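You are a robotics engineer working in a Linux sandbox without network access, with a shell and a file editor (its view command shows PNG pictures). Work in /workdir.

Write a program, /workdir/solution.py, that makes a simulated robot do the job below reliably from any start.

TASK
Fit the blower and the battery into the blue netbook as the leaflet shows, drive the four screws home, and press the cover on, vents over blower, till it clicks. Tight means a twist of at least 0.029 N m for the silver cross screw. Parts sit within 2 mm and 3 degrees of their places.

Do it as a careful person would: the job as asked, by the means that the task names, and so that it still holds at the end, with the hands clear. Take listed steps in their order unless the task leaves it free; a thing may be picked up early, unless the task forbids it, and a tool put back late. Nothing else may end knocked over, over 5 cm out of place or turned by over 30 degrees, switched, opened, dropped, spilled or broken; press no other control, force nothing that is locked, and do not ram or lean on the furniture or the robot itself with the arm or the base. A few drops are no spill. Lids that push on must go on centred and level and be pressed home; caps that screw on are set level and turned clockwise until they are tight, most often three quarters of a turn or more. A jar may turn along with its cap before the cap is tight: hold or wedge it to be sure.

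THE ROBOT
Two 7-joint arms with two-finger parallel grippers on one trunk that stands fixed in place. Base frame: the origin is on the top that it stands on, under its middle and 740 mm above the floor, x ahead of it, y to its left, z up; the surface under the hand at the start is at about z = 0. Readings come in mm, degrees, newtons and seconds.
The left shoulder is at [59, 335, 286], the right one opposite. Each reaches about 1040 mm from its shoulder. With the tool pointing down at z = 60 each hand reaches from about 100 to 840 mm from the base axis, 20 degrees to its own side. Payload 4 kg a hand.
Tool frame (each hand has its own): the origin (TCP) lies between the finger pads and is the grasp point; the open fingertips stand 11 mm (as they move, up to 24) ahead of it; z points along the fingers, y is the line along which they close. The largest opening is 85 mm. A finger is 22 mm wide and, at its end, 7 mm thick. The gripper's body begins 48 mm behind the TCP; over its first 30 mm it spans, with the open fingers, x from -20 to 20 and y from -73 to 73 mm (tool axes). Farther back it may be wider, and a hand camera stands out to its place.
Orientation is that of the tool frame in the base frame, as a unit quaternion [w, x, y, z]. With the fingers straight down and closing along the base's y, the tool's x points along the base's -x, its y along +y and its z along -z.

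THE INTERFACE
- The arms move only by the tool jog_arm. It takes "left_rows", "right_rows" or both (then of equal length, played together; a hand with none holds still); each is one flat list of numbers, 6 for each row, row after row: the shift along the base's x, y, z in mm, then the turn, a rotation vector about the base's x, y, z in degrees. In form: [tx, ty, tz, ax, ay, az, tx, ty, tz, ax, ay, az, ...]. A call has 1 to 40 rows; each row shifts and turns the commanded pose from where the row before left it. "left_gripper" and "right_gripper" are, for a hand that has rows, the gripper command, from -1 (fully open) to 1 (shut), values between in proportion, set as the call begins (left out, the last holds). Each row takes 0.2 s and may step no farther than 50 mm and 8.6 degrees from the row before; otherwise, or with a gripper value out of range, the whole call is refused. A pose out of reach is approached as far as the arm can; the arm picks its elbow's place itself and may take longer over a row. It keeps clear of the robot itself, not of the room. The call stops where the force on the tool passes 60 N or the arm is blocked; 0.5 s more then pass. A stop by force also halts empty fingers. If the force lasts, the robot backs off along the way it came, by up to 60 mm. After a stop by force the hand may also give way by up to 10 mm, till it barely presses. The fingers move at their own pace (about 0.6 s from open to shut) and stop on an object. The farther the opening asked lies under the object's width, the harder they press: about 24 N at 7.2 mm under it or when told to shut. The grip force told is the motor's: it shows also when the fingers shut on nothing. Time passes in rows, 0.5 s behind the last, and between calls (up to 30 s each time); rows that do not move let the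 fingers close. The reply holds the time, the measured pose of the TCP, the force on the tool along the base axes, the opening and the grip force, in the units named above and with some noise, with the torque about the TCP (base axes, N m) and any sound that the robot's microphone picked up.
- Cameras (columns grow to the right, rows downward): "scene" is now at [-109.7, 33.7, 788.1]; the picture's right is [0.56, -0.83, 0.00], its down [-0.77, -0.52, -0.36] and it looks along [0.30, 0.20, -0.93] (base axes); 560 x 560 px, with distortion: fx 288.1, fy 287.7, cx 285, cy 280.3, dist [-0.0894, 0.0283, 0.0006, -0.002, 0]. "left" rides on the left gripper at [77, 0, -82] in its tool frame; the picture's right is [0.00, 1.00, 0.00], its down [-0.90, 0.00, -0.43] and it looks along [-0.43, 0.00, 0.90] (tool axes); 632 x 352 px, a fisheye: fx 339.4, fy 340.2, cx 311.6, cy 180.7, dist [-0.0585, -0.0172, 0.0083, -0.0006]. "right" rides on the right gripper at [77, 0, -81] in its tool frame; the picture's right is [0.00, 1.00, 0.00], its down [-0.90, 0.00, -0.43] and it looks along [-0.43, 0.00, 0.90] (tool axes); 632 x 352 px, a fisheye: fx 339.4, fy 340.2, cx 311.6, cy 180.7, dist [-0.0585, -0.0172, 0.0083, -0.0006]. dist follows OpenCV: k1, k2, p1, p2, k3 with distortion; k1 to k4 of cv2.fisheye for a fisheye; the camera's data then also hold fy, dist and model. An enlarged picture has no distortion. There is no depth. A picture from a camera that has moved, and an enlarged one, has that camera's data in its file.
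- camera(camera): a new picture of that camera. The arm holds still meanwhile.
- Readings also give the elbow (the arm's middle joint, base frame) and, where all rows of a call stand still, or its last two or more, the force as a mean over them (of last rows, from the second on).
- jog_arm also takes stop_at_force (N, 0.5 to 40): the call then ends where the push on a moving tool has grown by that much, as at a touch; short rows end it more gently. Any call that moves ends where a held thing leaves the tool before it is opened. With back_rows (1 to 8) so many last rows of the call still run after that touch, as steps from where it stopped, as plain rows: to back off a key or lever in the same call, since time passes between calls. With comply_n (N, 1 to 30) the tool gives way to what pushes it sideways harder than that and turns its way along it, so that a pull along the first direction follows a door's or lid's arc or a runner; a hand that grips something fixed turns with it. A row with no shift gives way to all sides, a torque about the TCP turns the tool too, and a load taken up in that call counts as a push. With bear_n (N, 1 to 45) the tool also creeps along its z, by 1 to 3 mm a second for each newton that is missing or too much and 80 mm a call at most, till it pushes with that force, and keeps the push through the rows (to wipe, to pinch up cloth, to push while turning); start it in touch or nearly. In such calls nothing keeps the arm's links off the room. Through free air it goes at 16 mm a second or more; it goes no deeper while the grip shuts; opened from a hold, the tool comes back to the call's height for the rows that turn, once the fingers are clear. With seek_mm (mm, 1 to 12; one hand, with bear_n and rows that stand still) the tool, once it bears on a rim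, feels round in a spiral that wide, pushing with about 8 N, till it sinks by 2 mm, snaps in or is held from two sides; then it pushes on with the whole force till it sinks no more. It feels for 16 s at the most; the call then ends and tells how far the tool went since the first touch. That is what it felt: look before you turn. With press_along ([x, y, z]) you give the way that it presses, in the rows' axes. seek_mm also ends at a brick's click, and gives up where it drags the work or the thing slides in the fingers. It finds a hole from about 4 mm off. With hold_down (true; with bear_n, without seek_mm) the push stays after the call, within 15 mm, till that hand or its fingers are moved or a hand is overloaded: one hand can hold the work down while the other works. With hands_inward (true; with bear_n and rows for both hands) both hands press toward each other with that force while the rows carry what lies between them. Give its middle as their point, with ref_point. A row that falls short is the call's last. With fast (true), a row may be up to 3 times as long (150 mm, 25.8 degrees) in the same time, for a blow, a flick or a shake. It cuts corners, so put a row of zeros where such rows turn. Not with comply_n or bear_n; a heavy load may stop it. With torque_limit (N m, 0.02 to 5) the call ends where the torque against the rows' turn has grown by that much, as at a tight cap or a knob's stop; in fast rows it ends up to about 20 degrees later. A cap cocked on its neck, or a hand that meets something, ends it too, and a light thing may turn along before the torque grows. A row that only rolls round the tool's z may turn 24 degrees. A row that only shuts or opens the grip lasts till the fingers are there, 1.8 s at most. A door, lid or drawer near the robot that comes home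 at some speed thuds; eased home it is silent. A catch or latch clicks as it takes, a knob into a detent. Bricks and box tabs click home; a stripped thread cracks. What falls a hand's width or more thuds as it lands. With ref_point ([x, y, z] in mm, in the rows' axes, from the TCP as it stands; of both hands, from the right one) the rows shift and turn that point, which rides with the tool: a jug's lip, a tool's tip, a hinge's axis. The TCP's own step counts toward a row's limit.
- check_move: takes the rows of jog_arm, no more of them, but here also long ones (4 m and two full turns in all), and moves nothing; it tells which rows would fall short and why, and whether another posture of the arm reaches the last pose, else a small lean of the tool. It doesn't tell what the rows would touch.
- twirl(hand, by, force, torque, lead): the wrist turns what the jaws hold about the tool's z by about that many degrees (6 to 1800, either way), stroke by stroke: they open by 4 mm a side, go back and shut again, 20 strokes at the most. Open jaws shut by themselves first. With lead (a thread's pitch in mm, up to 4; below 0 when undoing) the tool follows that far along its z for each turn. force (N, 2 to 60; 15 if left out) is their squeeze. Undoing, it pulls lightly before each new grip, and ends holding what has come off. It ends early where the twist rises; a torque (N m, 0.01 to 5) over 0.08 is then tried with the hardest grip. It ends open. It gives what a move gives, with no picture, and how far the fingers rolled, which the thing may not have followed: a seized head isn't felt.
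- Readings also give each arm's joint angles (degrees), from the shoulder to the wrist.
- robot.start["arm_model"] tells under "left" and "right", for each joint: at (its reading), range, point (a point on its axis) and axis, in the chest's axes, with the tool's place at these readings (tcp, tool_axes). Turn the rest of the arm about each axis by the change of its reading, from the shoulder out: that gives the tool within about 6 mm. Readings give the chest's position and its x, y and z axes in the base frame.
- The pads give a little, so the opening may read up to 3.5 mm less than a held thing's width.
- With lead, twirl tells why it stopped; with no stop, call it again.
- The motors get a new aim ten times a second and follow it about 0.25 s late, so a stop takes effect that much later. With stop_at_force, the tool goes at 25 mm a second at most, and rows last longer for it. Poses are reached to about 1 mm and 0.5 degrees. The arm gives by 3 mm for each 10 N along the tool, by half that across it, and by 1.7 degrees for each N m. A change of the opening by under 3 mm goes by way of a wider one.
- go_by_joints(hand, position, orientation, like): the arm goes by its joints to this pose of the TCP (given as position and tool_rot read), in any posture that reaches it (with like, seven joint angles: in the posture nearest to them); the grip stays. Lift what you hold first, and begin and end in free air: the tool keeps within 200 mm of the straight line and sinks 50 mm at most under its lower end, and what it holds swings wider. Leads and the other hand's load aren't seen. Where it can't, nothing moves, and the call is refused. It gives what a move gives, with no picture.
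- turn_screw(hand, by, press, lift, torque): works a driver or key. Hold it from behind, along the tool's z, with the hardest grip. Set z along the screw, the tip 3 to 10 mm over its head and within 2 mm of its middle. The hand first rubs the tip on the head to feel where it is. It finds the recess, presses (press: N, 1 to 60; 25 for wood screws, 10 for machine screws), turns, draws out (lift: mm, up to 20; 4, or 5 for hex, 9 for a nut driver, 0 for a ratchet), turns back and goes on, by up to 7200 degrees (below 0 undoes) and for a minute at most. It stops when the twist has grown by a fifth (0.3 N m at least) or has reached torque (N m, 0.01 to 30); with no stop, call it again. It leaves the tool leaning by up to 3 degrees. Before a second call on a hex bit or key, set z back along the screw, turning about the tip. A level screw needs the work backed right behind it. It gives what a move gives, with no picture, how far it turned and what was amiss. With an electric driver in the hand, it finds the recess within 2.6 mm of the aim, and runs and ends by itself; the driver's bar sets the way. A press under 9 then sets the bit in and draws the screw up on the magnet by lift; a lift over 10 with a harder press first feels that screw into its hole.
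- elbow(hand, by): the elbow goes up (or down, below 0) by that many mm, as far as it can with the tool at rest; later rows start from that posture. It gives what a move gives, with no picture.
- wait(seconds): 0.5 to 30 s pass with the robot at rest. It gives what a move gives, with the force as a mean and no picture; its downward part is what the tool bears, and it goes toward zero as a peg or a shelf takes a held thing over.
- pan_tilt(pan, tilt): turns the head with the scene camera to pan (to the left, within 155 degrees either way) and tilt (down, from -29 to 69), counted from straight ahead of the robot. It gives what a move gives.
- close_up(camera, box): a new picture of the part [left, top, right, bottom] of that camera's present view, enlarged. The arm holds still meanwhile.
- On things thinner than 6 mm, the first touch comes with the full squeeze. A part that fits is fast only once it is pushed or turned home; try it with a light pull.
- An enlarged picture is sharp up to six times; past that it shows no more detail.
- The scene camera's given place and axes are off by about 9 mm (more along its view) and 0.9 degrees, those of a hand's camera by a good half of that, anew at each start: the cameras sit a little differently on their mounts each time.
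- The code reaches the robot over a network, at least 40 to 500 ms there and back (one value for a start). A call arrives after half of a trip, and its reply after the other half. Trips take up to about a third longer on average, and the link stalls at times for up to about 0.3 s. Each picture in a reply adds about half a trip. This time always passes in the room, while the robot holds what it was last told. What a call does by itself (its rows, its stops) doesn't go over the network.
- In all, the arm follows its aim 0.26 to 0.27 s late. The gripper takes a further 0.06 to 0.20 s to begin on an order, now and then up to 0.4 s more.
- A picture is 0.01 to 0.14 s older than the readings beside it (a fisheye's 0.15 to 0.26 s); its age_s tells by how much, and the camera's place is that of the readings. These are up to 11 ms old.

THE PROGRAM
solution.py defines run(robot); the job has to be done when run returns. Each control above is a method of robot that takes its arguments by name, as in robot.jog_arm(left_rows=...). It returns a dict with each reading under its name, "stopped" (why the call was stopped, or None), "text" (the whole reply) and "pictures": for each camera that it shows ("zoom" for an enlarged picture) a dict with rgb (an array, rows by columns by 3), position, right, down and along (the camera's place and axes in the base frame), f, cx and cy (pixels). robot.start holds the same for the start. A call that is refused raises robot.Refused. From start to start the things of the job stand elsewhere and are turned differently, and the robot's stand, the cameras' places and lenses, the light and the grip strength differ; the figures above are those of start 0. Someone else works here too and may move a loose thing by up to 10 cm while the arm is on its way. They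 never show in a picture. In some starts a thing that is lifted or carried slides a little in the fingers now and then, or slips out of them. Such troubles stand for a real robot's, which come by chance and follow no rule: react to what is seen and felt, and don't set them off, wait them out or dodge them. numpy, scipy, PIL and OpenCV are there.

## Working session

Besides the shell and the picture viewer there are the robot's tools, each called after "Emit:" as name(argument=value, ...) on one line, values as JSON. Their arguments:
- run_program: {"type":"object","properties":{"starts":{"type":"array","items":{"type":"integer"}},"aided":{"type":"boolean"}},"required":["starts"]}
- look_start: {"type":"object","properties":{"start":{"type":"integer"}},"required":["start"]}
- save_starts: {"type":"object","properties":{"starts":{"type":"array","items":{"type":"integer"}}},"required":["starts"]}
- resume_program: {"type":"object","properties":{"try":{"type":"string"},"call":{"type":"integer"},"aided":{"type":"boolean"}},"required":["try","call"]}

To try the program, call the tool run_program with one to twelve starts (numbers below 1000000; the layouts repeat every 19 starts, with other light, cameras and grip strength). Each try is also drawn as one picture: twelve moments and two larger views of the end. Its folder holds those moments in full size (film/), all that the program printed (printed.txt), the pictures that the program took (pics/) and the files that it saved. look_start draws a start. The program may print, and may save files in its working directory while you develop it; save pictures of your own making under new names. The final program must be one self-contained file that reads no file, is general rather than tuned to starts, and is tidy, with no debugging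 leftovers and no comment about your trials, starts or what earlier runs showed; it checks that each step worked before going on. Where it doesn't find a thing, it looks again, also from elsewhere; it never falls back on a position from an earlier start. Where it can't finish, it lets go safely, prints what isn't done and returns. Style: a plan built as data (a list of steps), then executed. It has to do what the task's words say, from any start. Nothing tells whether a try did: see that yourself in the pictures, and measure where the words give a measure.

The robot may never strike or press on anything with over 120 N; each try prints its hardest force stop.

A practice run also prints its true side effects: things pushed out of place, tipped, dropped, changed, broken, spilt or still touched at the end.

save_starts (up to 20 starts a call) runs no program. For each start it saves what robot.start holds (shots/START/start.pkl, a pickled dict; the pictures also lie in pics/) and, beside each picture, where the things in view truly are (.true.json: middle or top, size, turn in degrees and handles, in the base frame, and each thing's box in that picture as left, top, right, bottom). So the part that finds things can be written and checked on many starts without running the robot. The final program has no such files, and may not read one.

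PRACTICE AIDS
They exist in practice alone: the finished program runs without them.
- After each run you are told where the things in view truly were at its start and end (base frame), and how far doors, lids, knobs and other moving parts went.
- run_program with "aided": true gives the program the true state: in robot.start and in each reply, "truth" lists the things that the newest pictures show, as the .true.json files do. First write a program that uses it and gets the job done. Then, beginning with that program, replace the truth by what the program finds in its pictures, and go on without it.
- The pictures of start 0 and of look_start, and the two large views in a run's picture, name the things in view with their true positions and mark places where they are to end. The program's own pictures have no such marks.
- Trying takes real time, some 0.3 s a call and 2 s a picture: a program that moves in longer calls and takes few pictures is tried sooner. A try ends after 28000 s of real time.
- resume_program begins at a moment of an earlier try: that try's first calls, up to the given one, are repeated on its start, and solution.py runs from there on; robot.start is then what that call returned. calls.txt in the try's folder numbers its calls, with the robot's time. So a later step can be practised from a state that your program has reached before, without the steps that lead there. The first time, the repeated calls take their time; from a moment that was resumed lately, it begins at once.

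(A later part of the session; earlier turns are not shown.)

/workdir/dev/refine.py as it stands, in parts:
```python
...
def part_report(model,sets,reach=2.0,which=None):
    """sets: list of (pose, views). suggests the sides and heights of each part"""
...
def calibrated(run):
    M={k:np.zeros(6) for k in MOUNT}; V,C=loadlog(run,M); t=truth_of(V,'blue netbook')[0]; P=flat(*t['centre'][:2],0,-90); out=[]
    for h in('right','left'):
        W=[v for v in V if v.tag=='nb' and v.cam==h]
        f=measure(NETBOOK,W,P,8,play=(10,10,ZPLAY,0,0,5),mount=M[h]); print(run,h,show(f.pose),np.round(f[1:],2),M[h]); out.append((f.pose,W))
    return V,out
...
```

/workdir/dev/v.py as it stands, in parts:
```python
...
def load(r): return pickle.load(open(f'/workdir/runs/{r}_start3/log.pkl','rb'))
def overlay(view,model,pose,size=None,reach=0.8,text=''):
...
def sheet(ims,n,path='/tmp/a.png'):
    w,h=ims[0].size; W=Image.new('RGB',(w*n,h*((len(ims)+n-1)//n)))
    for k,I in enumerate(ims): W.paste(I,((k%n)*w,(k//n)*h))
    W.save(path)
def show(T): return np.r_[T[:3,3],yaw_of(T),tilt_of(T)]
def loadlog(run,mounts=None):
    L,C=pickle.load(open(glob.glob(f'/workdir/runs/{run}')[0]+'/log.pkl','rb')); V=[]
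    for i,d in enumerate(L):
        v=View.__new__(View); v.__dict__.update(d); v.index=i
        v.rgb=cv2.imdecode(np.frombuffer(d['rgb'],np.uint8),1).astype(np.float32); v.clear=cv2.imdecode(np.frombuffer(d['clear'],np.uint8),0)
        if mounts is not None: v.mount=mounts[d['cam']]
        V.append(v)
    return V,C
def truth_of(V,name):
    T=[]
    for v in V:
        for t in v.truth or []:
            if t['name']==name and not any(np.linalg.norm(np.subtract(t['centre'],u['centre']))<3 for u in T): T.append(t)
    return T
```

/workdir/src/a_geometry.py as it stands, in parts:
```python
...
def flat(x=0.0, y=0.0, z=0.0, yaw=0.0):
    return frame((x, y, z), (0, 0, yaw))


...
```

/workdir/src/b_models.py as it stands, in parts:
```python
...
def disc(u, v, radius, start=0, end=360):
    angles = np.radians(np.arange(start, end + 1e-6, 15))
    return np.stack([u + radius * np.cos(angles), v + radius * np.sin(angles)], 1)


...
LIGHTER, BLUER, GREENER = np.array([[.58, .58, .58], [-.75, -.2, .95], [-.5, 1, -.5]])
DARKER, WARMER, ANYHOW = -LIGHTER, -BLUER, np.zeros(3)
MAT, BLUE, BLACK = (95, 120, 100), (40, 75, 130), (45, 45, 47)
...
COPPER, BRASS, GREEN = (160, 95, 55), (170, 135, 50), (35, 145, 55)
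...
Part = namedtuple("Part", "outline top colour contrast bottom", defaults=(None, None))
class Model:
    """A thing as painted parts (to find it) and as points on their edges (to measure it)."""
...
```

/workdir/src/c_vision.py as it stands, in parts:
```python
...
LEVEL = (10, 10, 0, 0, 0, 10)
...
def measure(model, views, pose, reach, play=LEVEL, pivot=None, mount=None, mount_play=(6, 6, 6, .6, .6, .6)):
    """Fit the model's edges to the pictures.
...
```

View /tmp/a.png

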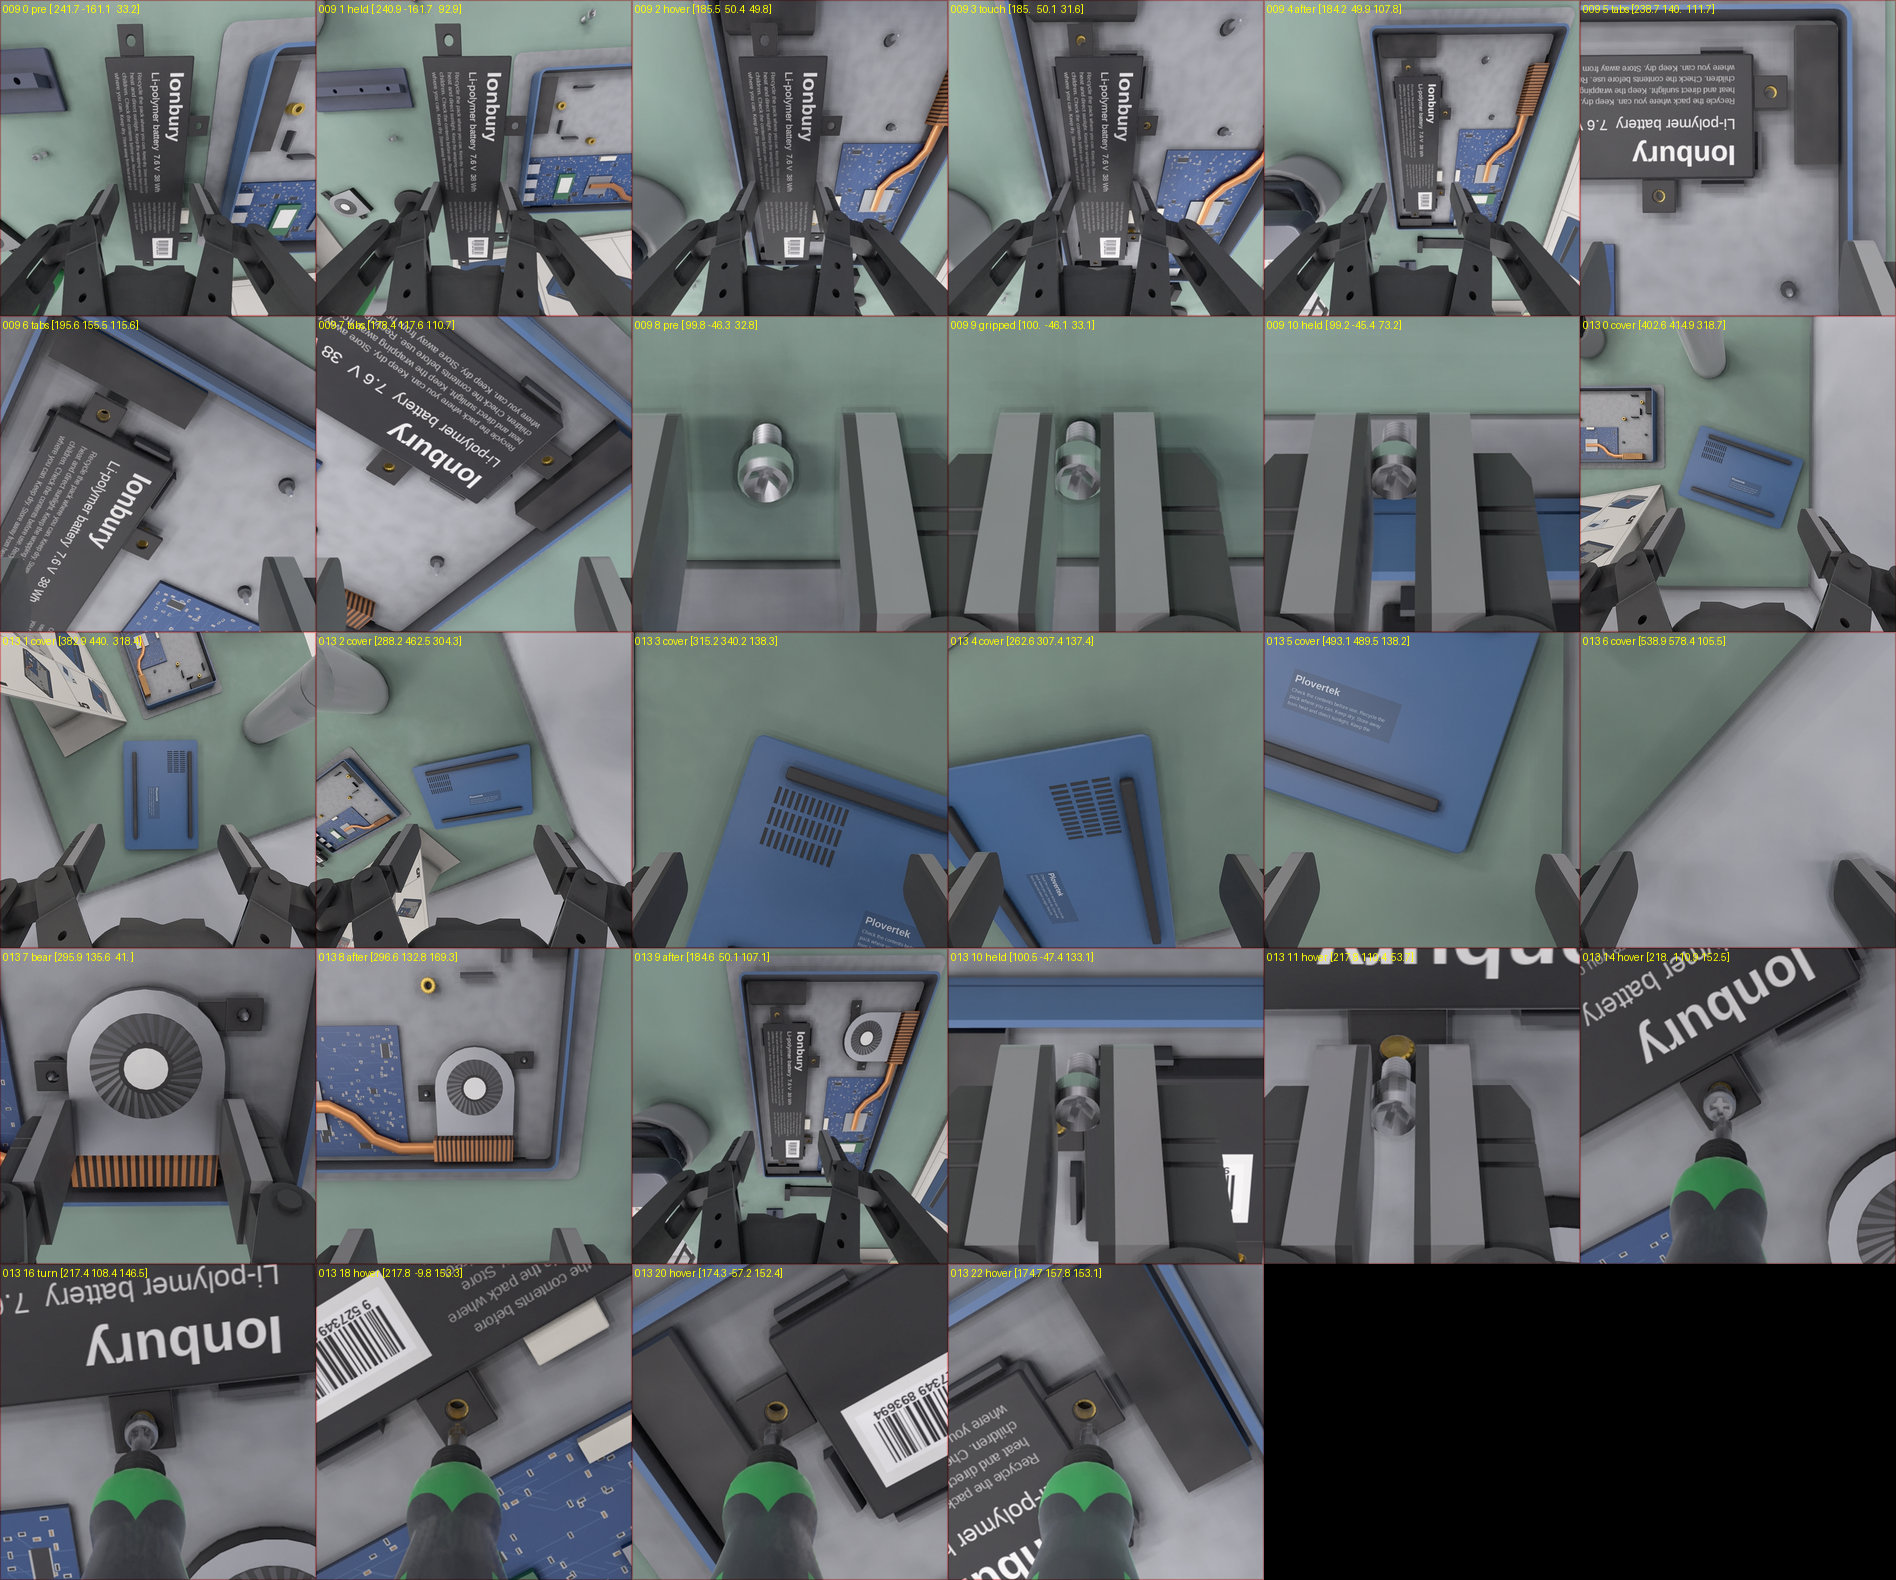

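```bash
cd /workdir; for r in 017 018 019 020; do echo "=== $r"; awk '/^def run/,0' runs/${r}_start3/solution.py | cut -c1-260; head -c 2600 runs/${r}_start3/printed.txt; done
```

```text
=== 017
def run(robot):
    b=B(robot); b.K={h:Kin(AM[h],np.array(CH)) for h in('left','right')}
    def sc():
        zoom(b,h,6,'turn',(312,160)); print('   S',b.r[h+'_position'],[(t['centre'],t['yaw'],t['tilt']) for t in b.truth if 'cross screw' in t['name'] and t['centre'][1]>-60])
    h='right'
    D=np.array([322,-265,0.]); R=down(-23); G=D+[0,0,112]
    goq(b,h,G+[0,0,100],R,[15,4,0,126,0,50,143])
    b.move(h,G+[0,0,30],R); fine(b,h,G,R); grip(b,h,0)
    b.move(h,G+[0,0,80],R,step=15)
    R=down(-90)
    H=[217.3,110.4]
    goq(b,h,[H[0],H[1],190],R,[70,28,0,92,0,60,20])
    fine(b,h,[H[0],H[1],106+33],R); sc()
    for i in range(2):
          t=b.r['t']
          r=b.do('turn_screw',hand=h,by=3600,press=10,lift=4,torque=0.06)
          print('turn',round(r['t']-t),r[h+'_position'],r[h+'_tool_rot'],r[h+'_contact_force'],r[h+'_joint angles'],extra(r),r['stopped'])
          sc()
          if r['stopped']:
            p,_=b.pose(h); b.move(h,p+[0,0,8]); goq(b,h,[H[0]+1.2,H[1],p[2]+9],R,[70,28,0,92,0,60,20]); sc()
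    b.save()
goq [ True] [ 14.   2.   1. 124.  -0.  54. 143.] [2.1, 2.7, -12.3, 123.4, 1.0, 54.2, 141.8] [81.8, -335.8, 704.3] 13.7 44.8 ['stops so far: 1, the hardest at 60 N']
move right [ 322. -265.  142.] err [ 0.3 -0.2  1.6] [ 0.31 -0.18  0.16] q [2.7, 10.8, -12.1, 131.2, 3.1, 38.1, 140.1] 
fine [ 322. -265.  112.] err [-0.6 -0.1 -0.4] [-0.2  0.3  0.2] 
grip 0 21.1 43.3 [-0.3, -0.3, 0.4]
move right [ 322. -265.  192.] err [-0.3  0.6  1.7] [ 0.25  0.07 -0.32] q [-2.8, 4.6, -17.3, 125.6, 1.5, 49.9, 141.3] 
goq [ True] [70. 28. -0. 92.  0. 60. 20.] [68.3, 27.8, -2.7, 92.5, 1.2, 59.6, 18.9] [138.4, -150.1, 659.0] 7.1 21.1 ['stops so far: 1, the hardest at 60 N']
fine [217.3 110.4 139. ] err [-0.2 -0.2  0.3] [-0.2  0.1  0.2] 
   S [217.1, 110.2, 139.3] [([217.0, 110.0, 21.0], 154.0, 0), ([217.0, 109.0, 94.0], -179.0, 0)]
turn 59 [216.4, 109.1, 137.3] [0.0, -0.643, 0.766, -0.002] [0.6, -0.8, -0.2] [71.3, 31.8, 1.4, 97.0, -0.6, 51.4, -169.8] ['stops so far: 1, the hardest at 60 N', 'turned: 576.0'] None
   S [216.4, 109.1, 137.3] [([217.0, 111.0, 19.0], 168.0, 0), ([217.0, 110.0, 91.0], -10.0, 1)]
turn 48 [215.8, 109.6, 135.4] [0.001, 0.72, -0.694, 0.003] [-0.6, -0.3, -0.6] [61.9, 33.0, -12.9, 96.5, 9.1, 51.8, -166.4] ['stops so far: 1, the hardest at 60 N', 'turned: 818.0'] None
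   S [215.8, 109.6, 135.4] [([217.0, 111.0, 18.0], 91.0, 0), ([216.0, 110.0, 90.0], 2.0, 1)]
=== 018
def run(robot):
    b=B(robot); b.K={h:Kin(AM[h],np.array(CH)) for h in('left','right')}
    def sc():
        zoom(b,h,6,'turn',(312,160)); print('   S',b.r[h+'_position'],[(t['centre'],t['yaw'],t['tilt'],t['foot_top_z']) for t in b.truth if 'cross screw' in t['name'] and t['centre'][1]>-60])
    h='right'
    b.do('wait',seconds=0.5)
    n=0
    for i in range(7):
          t=b.r['t']
          r=b.do('turn_screw',hand=h,by=3600,press=10,lift=4,torque=0.05)
          print('turn',round(r['t']-t),r[h+'_position'],r[h+'_tool_rot'],r[h+'_contact_force'],r[h+'_torque'],r[h+'_joint angles'],extra(r),r['stopped'])
          sc()
          if r['stopped']: n+=1
          if n==3: break
    b.save()
turn 43 [217.3, 109.9, 125.4] [-0.005, 0.945, 0.326, 0.002] [0.1, -0.3, 0.8] [0.04, -0.02, -0.02] [40.9, 42.0, -47.6, 97.1, 36.2, 56.7, -63.4] ['stops so far: 1, the hardest at 60 N', 'turned: 680.0', 'stopped: the twist has grown'] the twist has grown
   S [217.3, 109.9, 125.4] [([217.0, 111.0, 16.0], 135.0, 0, [10.0, 22.0]), ([217.0, 110.0, 83.0], 128.0, 1, [19.0, 148.0])]
turn 8 [216.8, 110.8, 125.6] [0.001, 0.966, 0.258, 0.003] [0.3, 0.1, 0.7] [0.03, -0.02, -0.03] [43.3, 41.1, -44.2, 96.5, 33.8, 56.5, -69.9] ['stops so far: 1, the hardest at 60 N', 'turned: 0.0', 'stopped: the twist has grown'] the twist has grown
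   S [216.8, 110.8, 125.6] [([217.0, 111.0, 16.0], 124.0, 0, [10.0, 22.0]), ([216.0, 110.0, 83.0], 120.0, 0, [19.0, 148.0])]
turn 8 [216.9, 111.0, 125.6] [0.002, 0.982, 0.187, 0.002] [-1.0, -0.3, 0.7] [-0.02, 0.05, 0.03] [45.1, 40.0, -40.8, 96.4, 31.1, 55.6, -76.0] ['stops so far: 1, the hardest at 60 N', 'turned: 0.0', 'stopped: the twist has grown'] the twist has grown
   S [216.9, 111.0, 125.6] [([217.0, 111.0, 16.0], 113.0, 0, [10.0, 22.0]), ([216.0, 111.0, 83.0], 111.0, 0, [19.0, 148.0])]
=== 019
def run(robot):
    b=B(robot); b.K={h:Kin(AM[h],np.array(CH)) for h in('left','right')}
    def sc():
        zoom(b,h,6,'turn',(312,160)); print('   S',b.r[h+'_position'],[(t['centre'],t['yaw'],t['tilt'],t['foot_top_z']) for t in b.truth if 'cross screw' in t['name'] and t['centre'][1]>-60])
    h='right'
    b.do('wait',seconds=0.5); sc()
    for T in (0.03,0.03,0.04,0.05,0.06,0.08,0.1,0.13,0.16,0.2,0.3):
          t=b.r['t']
          r=b.do('turn_screw',hand=h,by=200,press=10 if T<0.1 else 20,lift=4,torque=T)
          print('turn',T,round(r['t']-t),r[h+'_position'],r[h+'_joint angles'][6],extra(r)[1:])
          sc()
    b.save()
   S [215.9, 110.3, 125.3] [([217.0, 111.0, 16.0], 135.0, 0, [10.0, 23.0]), ([216.0, 110.0, 83.0], 129.0, 1, [19.0, 148.0])]
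turn 0.03 8 [217.3, 110.5, 125.5] -66.6 ['turned: 0.0', 'stopped: the twist has grown']
   S [217.3, 110.5, 125.5] [([217.0, 111.0, 16.0], 125.0, 0, [10.0, 22.0]), ([217.0, 110.0, 83.0], 123.0, 0, [19.0, 148.0])]
turn 0.03 8 [217.2, 110.7, 125.5] -72.4 ['turned: 0.0', 'stopped: the twist has grown']
   S [217.2, 110.7, 125.5] [([217.0, 111.0, 16.0], 120.0, 0, [10.0, 22.0]), ([217.0, 110.0, 83.0], 115.0, 0, [19.0, 148.0])]
turn 0.04 8 [216.9, 110.5, 125.5] -78.0 ['turned: 0.0', 'stopped: the twist has grown']
   S [216.9, 110.5, 125.5] [([217.0, 111.0, 16.0], 112.0, 0, [10.0, 22.0]), ([216.0, 110.0, 83.0], 108.0, 0, [19.0, 148.0])]
turn 0.05 8 [216.5, 110.9, 125.4] -84.2 ['turned: 0.0', 'stopped: the twist has grown']
   S [216.5, 110.9, 125.4] [([217.0, 111.0, 16.0], 105.0, 0, [10.0, 22.0]), ([216.0, 111.0, 83.0], 100.0, 1, [19.0, 148.0])]
turn 0.06 16 [216.9, 111.1, 125.4] 63.6 ['turned: 0.0', 'stopped: the twist has grown']
   S [216.9, 111.1, 125.4] [([217.0, 111.0, 16.0], 95.0, 0, [10.0, 22.0]), ([217.0, 111.0, 83.0], -87.0, 1, [19.0, 148.0])]
turn 0.08 9 [217.2, 110.1, 125.5] 54.7 ['turned: 0.0', 'stopped: the twist has grown']
   S [217.2, 110.1, 125.5] [([217.0, 111.0, 16.0], 84.0, 0, [10.0, 22.0]), ([218.0, 110.0, 83.0], -98.0, 1, [19.0, 148.0])]
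turn 0.1 8 [216.6, 111.2, 125.5] 45.5 ['turned: 0.0', 'stopped: the twist has grown']
   S [216.6, 111.2, 125.5] [([217.0, 111.0, 16.0], 76.0, 0, [10.0, 22.0]), ([217.0, 111.0, 83.0], -109.0, 0, [19.0, 148.0])]
turn 0.13 8 [215.8, 111.4, 125.7] 40.2 ['turned: 0.0', 'stopped: the twist has grown']
   S [215.8, 111.4, 125.7] [([217.0, 111.0, 16.0], 68.0, 0, [10.0, 22.0]), ([217.0, 111.0, 83.0], -115.0, 0, [19.0, 148.0])]
turn 0.16 8 [216.3, 111.3, 125.7] 32.8 ['turned: 0.0', 'stopped: the twist has grown']
   S [216.3, 111.3, 125.7] [([217.0, 111.0, 16.0], 57.0, 0, [10.0, 22.0]), ([217.0, 111.0, 83.0], -125.0, 0, [19.0, 148.0])]
turn 0.2 8 [215.7, 110.2, 125.5] 23.8 ['turned: 0.0', 'stopped: the twist has grown']
   S [215.7, 110.2, 125.5] [([217.0, 111.0, 16.0], 48.0, 0, [10.0, 22.0]), ([217.0, 110.0, 83.0], -135.0, 1, [19.0, 148.0])]
turn 0.3 8 [215.8, 110.9, 125.4] 15.3 ['turned: 4.0', 'stopped: the twist has grown']
   S [215.8, 110.9, 125.4] [([217.0, 111.0, 16.0], 37.0, 0, [10.0, 22.0]), ([217.0, 111.0, 83.0], -145.0, 0, [19.0, 148.0])]
=== 020
def run(robot):
    b=B(robot); b.K={h:Kin(AM[h],np.array(CH)) for h in('left','right')}
    def sc():
        zoom(b,h,6,'turn',(312,160)); return [(t['centre'][2],t['yaw']) for t in b.truth if 'cross screw' in t['name'] and t['centre'][1]>-60]
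    h='right'
    r=b.do('wait',seconds=3); print(r['right_torque'],r['right_contact_force'],sc())
    bear(b,h,10)
    for i in range(34):
        a=-1 if i<14 else -10
        r=b.do('jog_arm',right_rows=[0,0,0,0,0,a/2]*2+[0]*6*10)
        print(r['right_position'],r['right_joint angles'][6],r['right_torque'],r['right_contact_force'],sc(),extra(r)[1:])
    b.save()
[0.0, -0.02, -0.01] [0.0, 0.2, 0.7] [(16.0, 134.0), (83.0, 128.0)]
bear 10 [216.0, 110.5, 125.2] [-0.4, -2.3, 7.7] [-0.19, 0.01, -0.03] 21.3 ['stops so far: 1, the hardest at 60 N']
[216.1, 110.1, 125.2] -67.5 [-0.21, 0.04, 0.01] [-1.4, -1.5, 9.9] [(16.0, 134.0), (83.0, 127.0)] []
[215.9, 110.6, 125.3] -68.1 [-0.18, 0.07, 0.03] [-1.2, -1.1, 10.3] [(16.0, 134.0), (83.0, 126.0)] []
[216.2, 110.6, 125.3] -68.9 [-0.19, 0.1, 0.01] [-0.4, -2.1, 8.5] [(16.0, 133.0), (83.0, 125.0)] []
[216.3, 110.4, 125.3] -69.6 [-0.22, 0.1, 0.02] [-1.0, -1.7, 10.5] [(16.0, 132.0), (83.0, 124.0)] []
[216.3, 110.3, 125.3] -70.5 [-0.04, -0.03, -0.01] [0.5, -0.4, 8.3] [(16.0, 131.0), (83.0, 123.0)] []
[216.0, 110.4, 125.3] -71.3 [-0.15, -0.02, 0.0] [-0.3, -1.2, 8.1] [(16.0, 130.0), (83.0, 122.0)] []
[216.0, 110.8, 125.3] -72.3 [-0.15, 0.08, 0.04] [-0.4, -1.4, 10.5] [(16.0, 129.0), (83.0, 121.0)] []
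[216.1, 110.8, 125.3] -73.1 [-0.17, 0.06, -0.01] [-0.1, -2.3, 11.0] [(16.0, 128.0), (83.0, 120.0)] []
[216.1, 110.6, 125.3] -73.9 [0.03, 0.02, 0.03] [-1.1, -0.3, 8.0] [(16.0, 127.0), (83.0, 119.0)] []
[216.2, 110.3, 125.3] -74.7 [-0.06, 0.07, 0.03] [-1.3, -1.3, 7.8] [(16.0, 126.0), (83.0, 118.0)] []
[216.4, 110.2, 125.3] -75.2 [-0.07, 0.06, 0.03] [-1.2, -0.8, 7.9] [(16.0, 126.0), (83.0, 117.0)] []
[216.3, 110.7, 125.3] -76.1 [-0.16, 0.06, 0.04] [-0.5, -2.0, 7.7] [(16.0, 124.0), (83.0, 116.0)] []
[216.3, 110.5, 125.3] -77.2 [-0.16, 0.08, 0.01] [-0.1, -0.7, 8.5] [(16.0, 123.0), (83.0, 115.0)] []
[216.4, 110.4, 125.3] -77.8 [-0.02, 0.06, 0.05] [-0.9, 0.0, 8.9] [(16.0, 123.0), (83.0, 114.0)] []
[216.6, 110.2, 125.3] -85.6 [-0.08, 0.02, 0.02] [-0.3, -0.4, 9.6] [(16.0, 113.0), (83.0, 104.0)] []
[216.4, 110.7, 125.3] -94.8 [-0.08, -0.01, 0.06] [0.3, -1.1, 8.9] [(16.0, 102.0), (83.0, 94.0)] []
[215.8, 110.4, 125.3] -102.8 [-0.01, 0.0, 0.1] [-0.4, -1.2, 10.0] [(16.0, 93.0), (83.0, 85.0)] []
[216.5, 110.5, 125.5] -110.6 [-0.06, 0.03, 0.13] [-0.7, -0.7, 7.2] [(16.0, 83.0), (83.0, 74.0)] []
[216.4, 111.0, 125.5] -118.4 [-0.1, 0.05, 0.18] [-0.6, -1.0, 7.3] [(16.0, 73.0), (83.0, 65.0)] []
[216.3, 110.9, 125.5] -127.5 [-0.1, 0.07, 0.16] [-0.9, -0.2, 9.9] [(16.0, 63.0), (83.0, 55.0)] []
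[216.7, 110.8, 125.5] -135.3 [-0.1, 0.0, 0.27] [-1.1, -0.9, 8.6] [(16.0, 53.0), (83.0, 45.0)] []
[216.4, 110.9, 125.5] -143.3 [-0.05, -0.07, 0.37] [0.6, -0.6, 8.4] [(16.0, 44.0), (83.0, 35.0)] []
[216.5, 111.6, 125.4] -151.3 [-0.07, 0.01, 0.27] [-0.7, -0.5, 7.2] [(16.0, 34.0), (83.0, 25.0)] []
[216.4, 111.3, 125.4] -159.9 [-0.05, -0.11, 0.43] [2.2, 0.2, 7.0] [(16.0, 24.0), (83.0, 16.0)] []
[216.2, 111.5, 125.4] -163.4 [-
```

```bash
cd /workdir; tail -n 14 runs/020_start3/printed.txt | cut -c1-220; for r in 021 022; do echo "=== $r"; awk '/^def run/,0' runs/${r}_start3/solution.py | cut -c1-220; head -c 1800 runs/${r}_start3/printed.txt; done; grep -v -E "cross screw|netbook|screwdriver|screw rail|battery" /tmp/layouts.txt | grep -v == | sed 's/\[[^]]*\] //' | awk '{$NF="";$(NF-1)="";$(NF-2)="";$(NF-3)="";print}' | sort | uniq -c | sort -rn | head -40
```

```text
[216.7, 110.8, 125.5] -135.3 [-0.1, 0.0, 0.27] [-1.1, -0.9, 8.6] [(16.0, 53.0), (83.0, 45.0)] []
[216.4, 110.9, 125.5] -143.3 [-0.05, -0.07, 0.37] [0.6, -0.6, 8.4] [(16.0, 44.0), (83.0, 35.0)] []
[216.5, 111.6, 125.4] -151.3 [-0.07, 0.01, 0.27] [-0.7, -0.5, 7.2] [(16.0, 34.0), (83.0, 25.0)] []
[216.4, 111.3, 125.4] -159.9 [-0.05, -0.11, 0.43] [2.2, 0.2, 7.0] [(16.0, 24.0), (83.0, 16.0)] []
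[216.2, 111.5, 125.4] -163.4 [-0.06, -0.06, 0.6] [0.1, -1.4, 7.5] [(16.0, 15.0), (83.0, 6.0)] []
[217.0, 111.5, 125.4] -166.6 [-0.07, -0.03, 0.39] [-0.4, -0.4, 9.6] [(16.0, 5.0), (83.0, -4.0)] []
[217.1, 111.9, 125.3] -170.2 [-0.04, 0.02, 0.4] [0.2, 0.6, 6.8] [(16.0, -4.0), (83.0, -13.0)] []
[216.9, 111.6, 125.3] -174.2 [-0.04, -0.08, 0.37] [0.2, -0.6, 7.2] [(16.0, -14.0), (83.0, -23.0)] []
[217.2, 111.7, 125.3] -175.0 [0.03, 0.02, 0.35] [-0.8, -1.1, 7.4] [(16.0, -23.0), (83.0, -32.0)] []
[217.6, 112.2, 125.3] -174.5 [-0.09, 0.0, 0.46] [-0.6, -0.6, 11.1] [(16.0, -31.0), (83.0, -39.0)] []
[217.2, 111.7, 125.4] -175.4 [0.01, -0.08, 0.44] [1.6, 0.0, 8.9] [(16.0, -33.0), (83.0, -42.0)] []
[217.6, 111.6, 125.4] -174.7 [-0.02, -0.08, 0.67] [-0.2, -0.2, 10.1] [(16.0, -33.0), (83.0, -42.0)] []
[217.6, 111.6, 125.4] -174.8 [-0.01, -0.08, 0.59] [0.4, -0.8, 10.8] [(16.0, -33.0), (83.0, -42.0)] []
[217.6, 111.6, 125.4] -174.9 [-0.04, -0.06, 0.57] [0.2, 0.0, 10.3] [(16.0, -33.0), (83.0, -42.0)] []
=== 021
def run(robot):
    b=B(robot); b.K={h:Kin(AM[h],np.array(CH)) for h in('left','right')}
    b.do('wait',seconds=0.5)
    b.move('right',[300,-300,300])
    h='left'
    def sc(tag):
        zoom(b,h,1.2,tag); tr(b,'blue netbook'); print(b.r[h+'_contact_force'],b.r[h+'_torque'])
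    C=np.array([371,415,0.]); RC=rotv([0,0,71.3])
    R=down(251.3); G=C+RC@[0,-66,22.7+tip(10)]
    goq(b,h,G+[0,0,100],R,[-10,30,0,100,0,50,60]); grip(b,h,26); b.move(h,G+[0,0,20],R); fine(b,h,G,R); sc('pre')
    grip(b,h,0); b.move(h,G+[0,0,40],R,step=10); b.do('wait',seconds=2); sc('held')
    N=np.array([234.3,50.7,0.]); RN=rotv([0,0,-90])
    Q=N+RN@[0,-66,26.7+tip(10)]
    goq(b,h,[330,300,100],down(150),[10,10,0,130,0,30,-20]); sc('carry')
    R=down(90)
    goq(b,h,Q+[0,0,40],R,[70,20,0,130,0,30,-20]); b.do('wait',seconds=1); sc('hover')
    fine(b,h,Q+[0,0,14],R); sc('hover')
    touch(b,h,20,3); sc('touch'); bear(b,h,6); sc('bear')
    grip(b,h,24); b.move(h,Q+[0,0,60],R); sc('after')
    b.save()
move right [ 300. -300.  300.] err [-0.5  1.8  1.3] [ 0.16  0.   -0.  ] q [-85.1, 23.0, -115.9, 113.6, 21.1, 77.8, 52.7] 
goq [ True] [ 14.  23.  32. 114. -17.  47. -44.] [13.8, 23.3, 31.7, 113.6, -16.5, 47.7, -44.3] [227.5, 294.0, 672.7] 6.6 85.2 ['stops so far: 1, the hardest at 60 N']
grip 26 25.6 0.1 [0.4, -0.5, -0.2]
move left [433.5 393.8  67.3] err [-0.6 -1.4  0.5] [-0.12 -0.23 -0.26] q [8.6, 32.3, 25.3, 119.0, -24.6, 33.5, -37.0] 
fine [433.5 393.8  47.3] err [0.2 0.6 0.3] [-0.1  0.2  0.1] 
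  T blue netbook cover [371.0, 415.0, 23.0] 71.0 0 [16.0, 30.0]
  T blue netbook [235.0, 50.0, 13.0] -90.0 0 [2.0, 24.0]
[-0.1, -0.1, -1.2] [0.0, 0.0, 0.02]
grip 0 10.1 42.8 [0.0, 0.5, 0.3]
move left [433.5 393.8  87.3] err [-0.2 -0.9  0.5] [ 0.32 -0.05 -0.26] q [10.5, 29.9, 27.5, 117.9, -22.1, 37.0, -39.3] 
  T blue netbook cover [371.0, 415.0, 62.0] 71.0 0 [54.0, 70.0]
  T blue netbook [235.0, 50.0, 13.0] -90.0 0 [2.0, 24.0]
[-0.3, -0.9, -1.7] [-0.03, -0.04, 0.0]
goq [ True] [  1.  18.  -6. 135.   4.  28.  20.] [1.7, 17.3, -5.3, 134.9, 3.4, 27.7, 20.2] [185.1, 332.0, 687.2] 4.1 10.1 ['stops so far: 1, the hardest at 60 N']
  T blue netbook cover [362.0, 357.0, 71.0] -30.0 2 [60.0, 83.0]
  T blue netbook [235.0, 50.0, 13.0] -90.0 0 [2.0, 24.0]
[-0.3, -0.2, -0.2] [-0.05, 0.05, 0.0]
goq [ True] [ 60.  22. -10. 131.   8.  28.  13.] [60.6, 21.6, -9.8, 130.6, 7.3, 28.1, 13.8] [138.9, 198.7, 677.4] 3.7 10.1 ['stops so far: 1, the hardest at 60 N']
  T blue netbook cover [234.0, 51.0, 63.0] -90.0 3 [51.0, 74.0]
  T blue netbook [235.0, 50.0, 13.0] -90.0 0 [2.0, 24.0]
[0.3, 0.4, -0.9] [-0.01, 0.06, 0.02]
fine [168.3  50.7  65.3] err [-0.4  0.6  0.1] [-0.1  0.1  0.1] 
  T blue netbook cover [234.0, 51.0, 36.0] -90.0 3 [25.0, 48.0]
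  T blue netbook [235.0, 50.0, 13.0] -90.0 0 [2.0, 24=== 022
def run(robot):
    b=B(robot); b.K={h:Kin(AM[h],np.array(CH)) for h in('left','right')}
    b.do('wait',seconds=0.5)
    h='left'; R=down(90)
    def sc(tag):
        zoom(b,h,1.2,tag); tr(b,'cover')
    N=np.array([234.7,50.3,0.]); RN=rotv([0,0,-90])
    grip(b,h,0)
    for u,v in ((0,0),(0,86),(-128,84),(128,84),(128,-84),(0,-84),(-128,-84),(-128,0),(128,0)):
        Q=N+RN@[u,v,26+24.6]
        b.move(h,Q+[0,0,20],R); fine(b,h,Q+[0,0,6],R); touch(b,h,12,3); 
        for F in (10,25): bear(b,h,F)
        b.move(h,Q+[0,0,20],R); sc('p')
    b.save()
grip 0 0.2 32.5 [-0.2, 0.1, -0.5]
move left [234.7  50.3  70.6] err [1.3 1.2 1.2] [-0.16  0.16  0.4 ] q [49.8, 27.1, -9.7, 126.5, 9.2, 27.0, 22.9] 
fine [234.7  50.3  56.6] err [-0.1  0.2 -0.2] [-0.1  0.1 -0.2] 
touch [234.8, 49.6, 49.4] [-0.6, 0.9, 0.3] [-0.04, 0.01, 0.01] ['stops so far: 1, the hardest at 60 N', 'stopped in row 9 (left hand): the force on the tool changed ']
bear 10 [234.8, 49.6, 49.2] [-1.1, 0.3, 10.2] [0.07, 0.0, -0.02] 0.2 ['stops so far: 1, the hardest at 60 N']
bear 25 [234.8, 49.6, 49.0] [-2.6, 4.5, 26.1] [0.12, 0.04, 0.01] 0.2 ['stops so far: 1, the hardest at 60 N']
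move left [234.7  50.3  70.6] err [ 0.1 -0.7 -8.7] [0.24 0.08 0.32] q [51.0, 28.8, -9.1, 126.5, 10.1, 25.5, 21.6] 
  T blue netbook cover [234.0, 50.0, 26.0] -90.0 0 [20.0, 33.0]
  T cover rest [346.0, 402.0, 10.0] 67.0 0 [0.0, 20.0]
move left [320.7  50.3  70.6] err [0.5 0.7 0.6] [0.   0.16 0.16] q [38.5, 31.6, -11.2, 116.7, 10.6, 32.8, 32.9] 
fine [320.7  50.3  56.6] err [-0.2  0.2  0.2] [ 0.2 -0.   0.2] 
touch [321.0, 50.9, 51.3] [-0.3, -0.6, 0.4] [0.02, 0.02, 0.0] ['stops so far: 1, the hardest at 60 N', 'stopped in row 7 (left hand): the force on the tool changed ']
bear 10 [321.0, 50.9, 51.1] [-1.4, 2.1, 9.4] [0.04, 0.1, -0.01] 0.2 ['stops so far: 1, the hardest at 60 N']
bear 25 [321.2, 50.8, 51.0] [-4.4, 4.6, 25.4] [0.13, 0.29, -0.03] 0.2 ['stops so far: 1, the hardest at 60 N']
move left [320.7  50.3  70.6] err [ -0.7  -0.6 -11.2] [0.   0.   0.16] q [39.2, 33.0, -10.6, 117.3, 11.4, 30.6, 31.9] 
  T blue netbook cover [235.0, 50.0, 26.0] -90.0 0 [20.0, 33.0]
move left [318.7 178.3  70.6] err [ 0.8  0.2 -0.1] [-0.16  0.    0.16] q [19.9, 25.4, -12.9, 131.6, 13.4, 24.0, 46.1] 
fine [318.7 178.3  56.6] err [-0.3  0.1  0.2] [ 0.2 -0.   0.2] 
touch [318.4, 178.5, 49.6] [-1.0, 0.     25 leaflet [420.0, 193.0, 265.0]    
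     11 new case fan [50.0, 50.0, 10.0]    
     10 cover rest [152.0, 110.0, 20.0]    
      6 mini computer lid [150.0, 150.0, 21.0]    
      2 mini computer [150.0, 150.0, 58.0]    
```

```bash
cd /workdir/dev; python3 - <<'E'
from v import *
ims=[]
for r in('011','012','013','014','017'):
    L=load(r); L=L[0] if isinstance(L,tuple) else L
    for i,p in enumerate(L): print(r,i,p['tag'],p['rgb'].shape[:2],round(p['f']),end=' | ')
V,C=loadlog('026_start11')
D=[v for v in V if v.tag=='driver']
ims=[overlay(D[i],None,None,900) for i in (2,3)]
sheet(ims,2)
E
```

```text
011 0 hover (632, 632) 2001 | 011 1 turn (632, 632) 2001 | 012 0  (560, 560) 865 | 012 1  (560, 560) 865 | 012 2  (560, 560) 865 | 012 3  (560, 560) 865 | 012 4  (560, 560) 865 | 012 5  (560, 560) 865 | 012 6  (560, 560) 865 | 012 7  (560, 560) 865 | 012 8 hover (632, 632) 2001 | 012 9  (560, 560) 865 | 013 0 cover (632, 632) 313 | 013 1 cover (632, 632) 313 | 013 2 cover (632, 632) 313 | 013 3 cover (632, 632) 602 | 013 4 cover (632, 632) 602 | 013 5 cover (632, 632) 602 | 013 6 cover (632, 632) 602 | 013 7 bear (632, 632) 762 | 013 8 after (632, 632) 760 | 013 9 after (632, 632) 266 | 013 10 held (632, 632) 1967 | 013 11 hover (632, 632) 1967 | 013 12  (560, 560) 865 | 013 13  (560, 560) 865 | 013 14 hover (632, 632) 2001 | 013 15  (560, 560) 865 | 013 16 turn (632, 632) 2001 | 013 17  (560, 560) 865 | 013 18 hover (632, 632) 2001 | 013 19  (560, 560) 865 | 013 20 hover (632, 632) 2001 | 013 21  (560, 560) 865 | 013 22 hover (632, 632) 2001 | 013 23  (560, 560) 865 | 014 0 turn (632, 632) 2006 | 014 1 turn (632, 632) 2006 | 014 2 turn (632, 632) 2006 | 014 3 turn (632, 632) 2006 | 014 4 turn (632, 632) 2006 | 014 5 turn (632, 632) 2006 | 014 6 turn (632, 632) 2006 | 014 7 turn (632, 632) 2006 | 014 8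 turn (632, 632) 2006 | 017 0 turn (632, 632) 2006 | 017 1 turn (632, 632) 2006 | 017 2 turn (632, 632) 2006 | 
```

View /tmp/a.png

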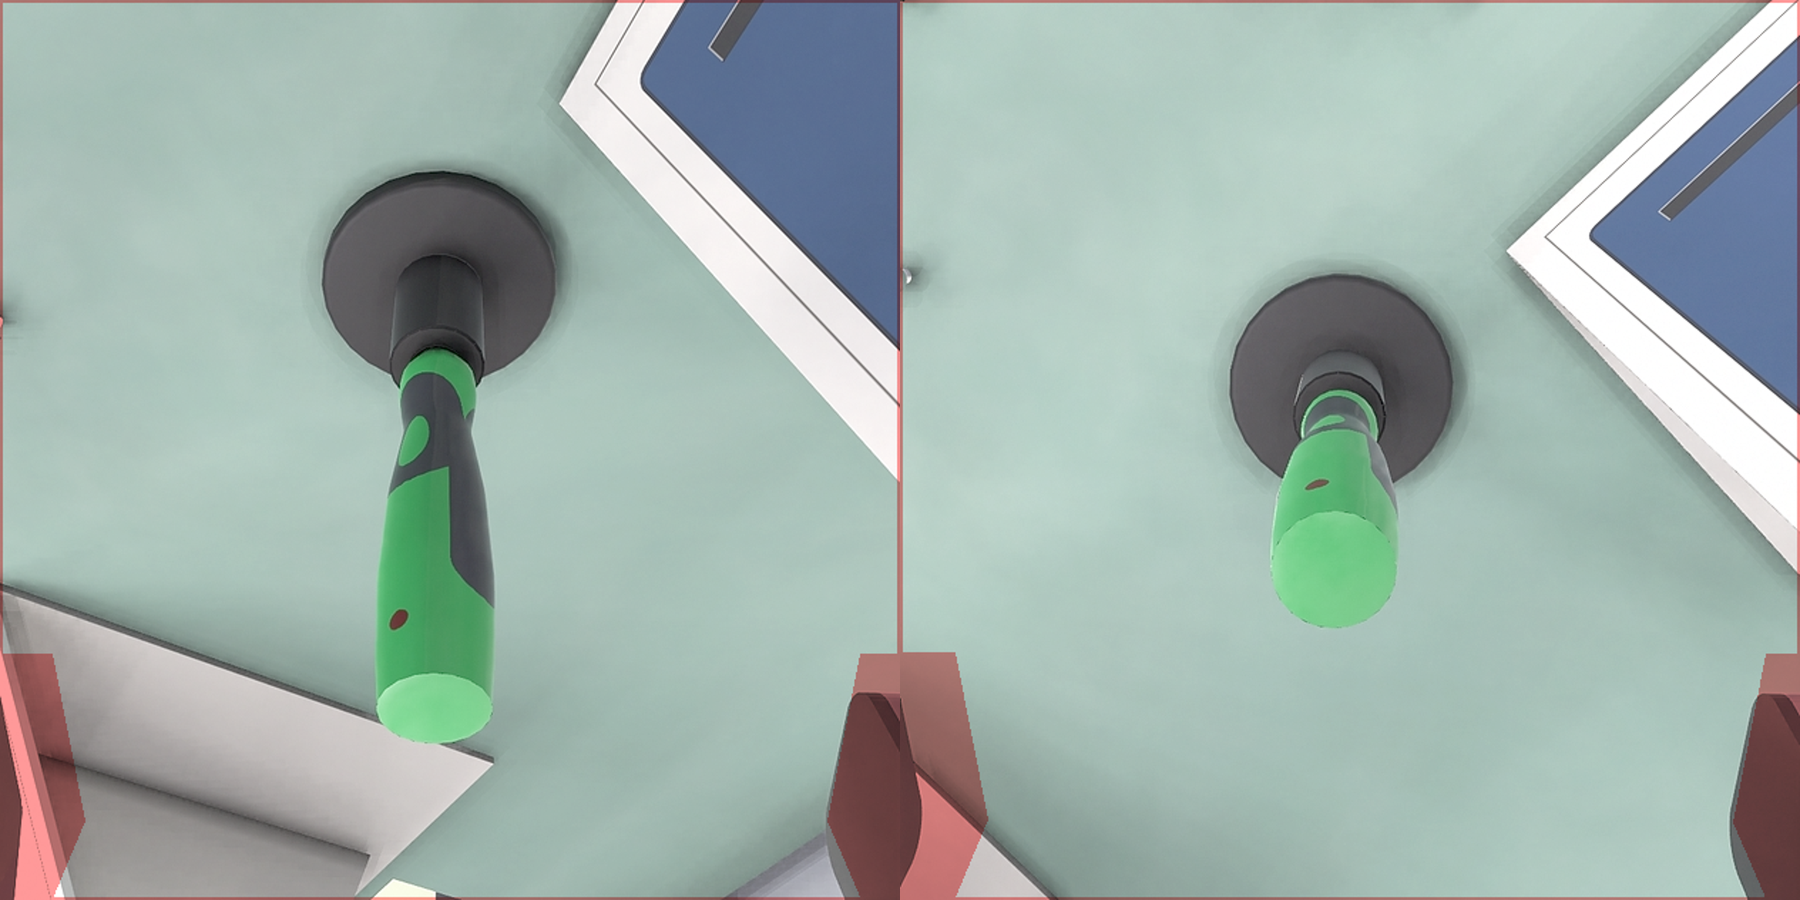

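```bash
cd /workdir; cat >> src/b_models.py <<'E'

DRIVER = Model([
    Part(disc(0, 0, 9), 38, GREEN, GREENER),
    Part(disc(0, 0, 9.6), 127, GREEN, None, 41),
    Part(disc(0, 0, 9.8), 128, GREEN, GREENER + LIGHTER / 2),
], level=128, spacing=1, round_=True)

FOOT = Model([
    Part(disc(0, 0, 30), 6, BLACK, DARKER, 0.5),
    Part(disc(0, 0, 11), 39, BLACK, None, 6),
], level=4, spacing=3, round_=True)
E
cd dev; cat > t9.py <<'E'
from refine import *
D={run:calibrated(run) for run in('026_start11','026_start31')}
ims=[]
for name,model,z in (('green cross screwdriver',DRIVER,6),('screwdriver foot',FOOT,0)):
    sets=[]
    for run,(V,o) in D.items():
        t=truth_of(V,name)[0]; P=flat(*t['centre'][:2],z+o[0][0][2,3]); W=[v for v in V if v.tag=='driver']
        f=measure(model,W,P,4,play=(10,10,0,2,2,0) if z else LEVEL); print(name,show(P),show(f.pose),np.round(f[1:],2),t['foot_top_z']); sets.append((f.pose,W))
        ims+=[overlay(v,model,f.pose,450) for v in W]
    part_report(model,sets,2)
sheet(ims[:4]+ims[12:],4)
E
python3 t9.py
```

```text
026_start11 right [234.87 200.36  -0.22 -89.99   0.  ] [0.89 0.42] [-3.17  3.17  5.22  0.27  0.21 -0.64]
026_start11 left [234.79 200.24  -0.16 -89.85   0.  ] [0.93 0.89] [-0.22  3.77 -0.21 -0.68 -0.1  -0.18]
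026_start31 right [285.09 199.61  -0.4  -89.99   0.  ] [0.93 0.42] [ 0.9   2.41  3.58  0.03 -0.16  0.03]
026_start31 left [285.1  199.57  -0.28 -89.97   0.  ] [0.93 0.91] [ 4.22  0.02 -3.15  0.12 -0.1   0.2 ]
green cross screwdriver [ 403.   -119.      5.78    0.      0.  ] [ 403.74 -119.32    5.78    0.      0.12] [0.65 0.69] [6.0, 134.0]
green cross screwdriver [ 379.  -148.     5.6    0.     0. ] [ 379.75 -149.41    5.6    -0.      0.41] [0.6  0.69] [6.0, 134.0]
0 150 u -9.07 7.32 v -7.11 9.08 top 38.35  d [ 0.07 -1.68 -1.89  0.08  0.35  0.  ] mad 0.11
2 488 u -9.24 9.55 v -9.49 9.63 top 128.29  d [-0.56 -0.25 -0.31 -0.17  0.29  0.  ] mad 0.18
screwdriver foot [ 403.   -119.     -0.22    0.      0.  ] [ 402.32 -118.33   -0.22   -4.94    0.  ] [0.77 0.97] [0.0, 39.0]
screwdriver foot [ 379.  -148.    -0.4    0.     0. ] [ 378.7  -148.16   -0.4    -3.94    0.  ] [0.77 0.97] [0.0, 39.0]
0 455 u -29.83 29.91 v -29.88 29.86 top 5.19 bottom 0.36 d [-0.17 -0.09 -0.12 -0.14 -0.81 -0.14] mad 0.13
```

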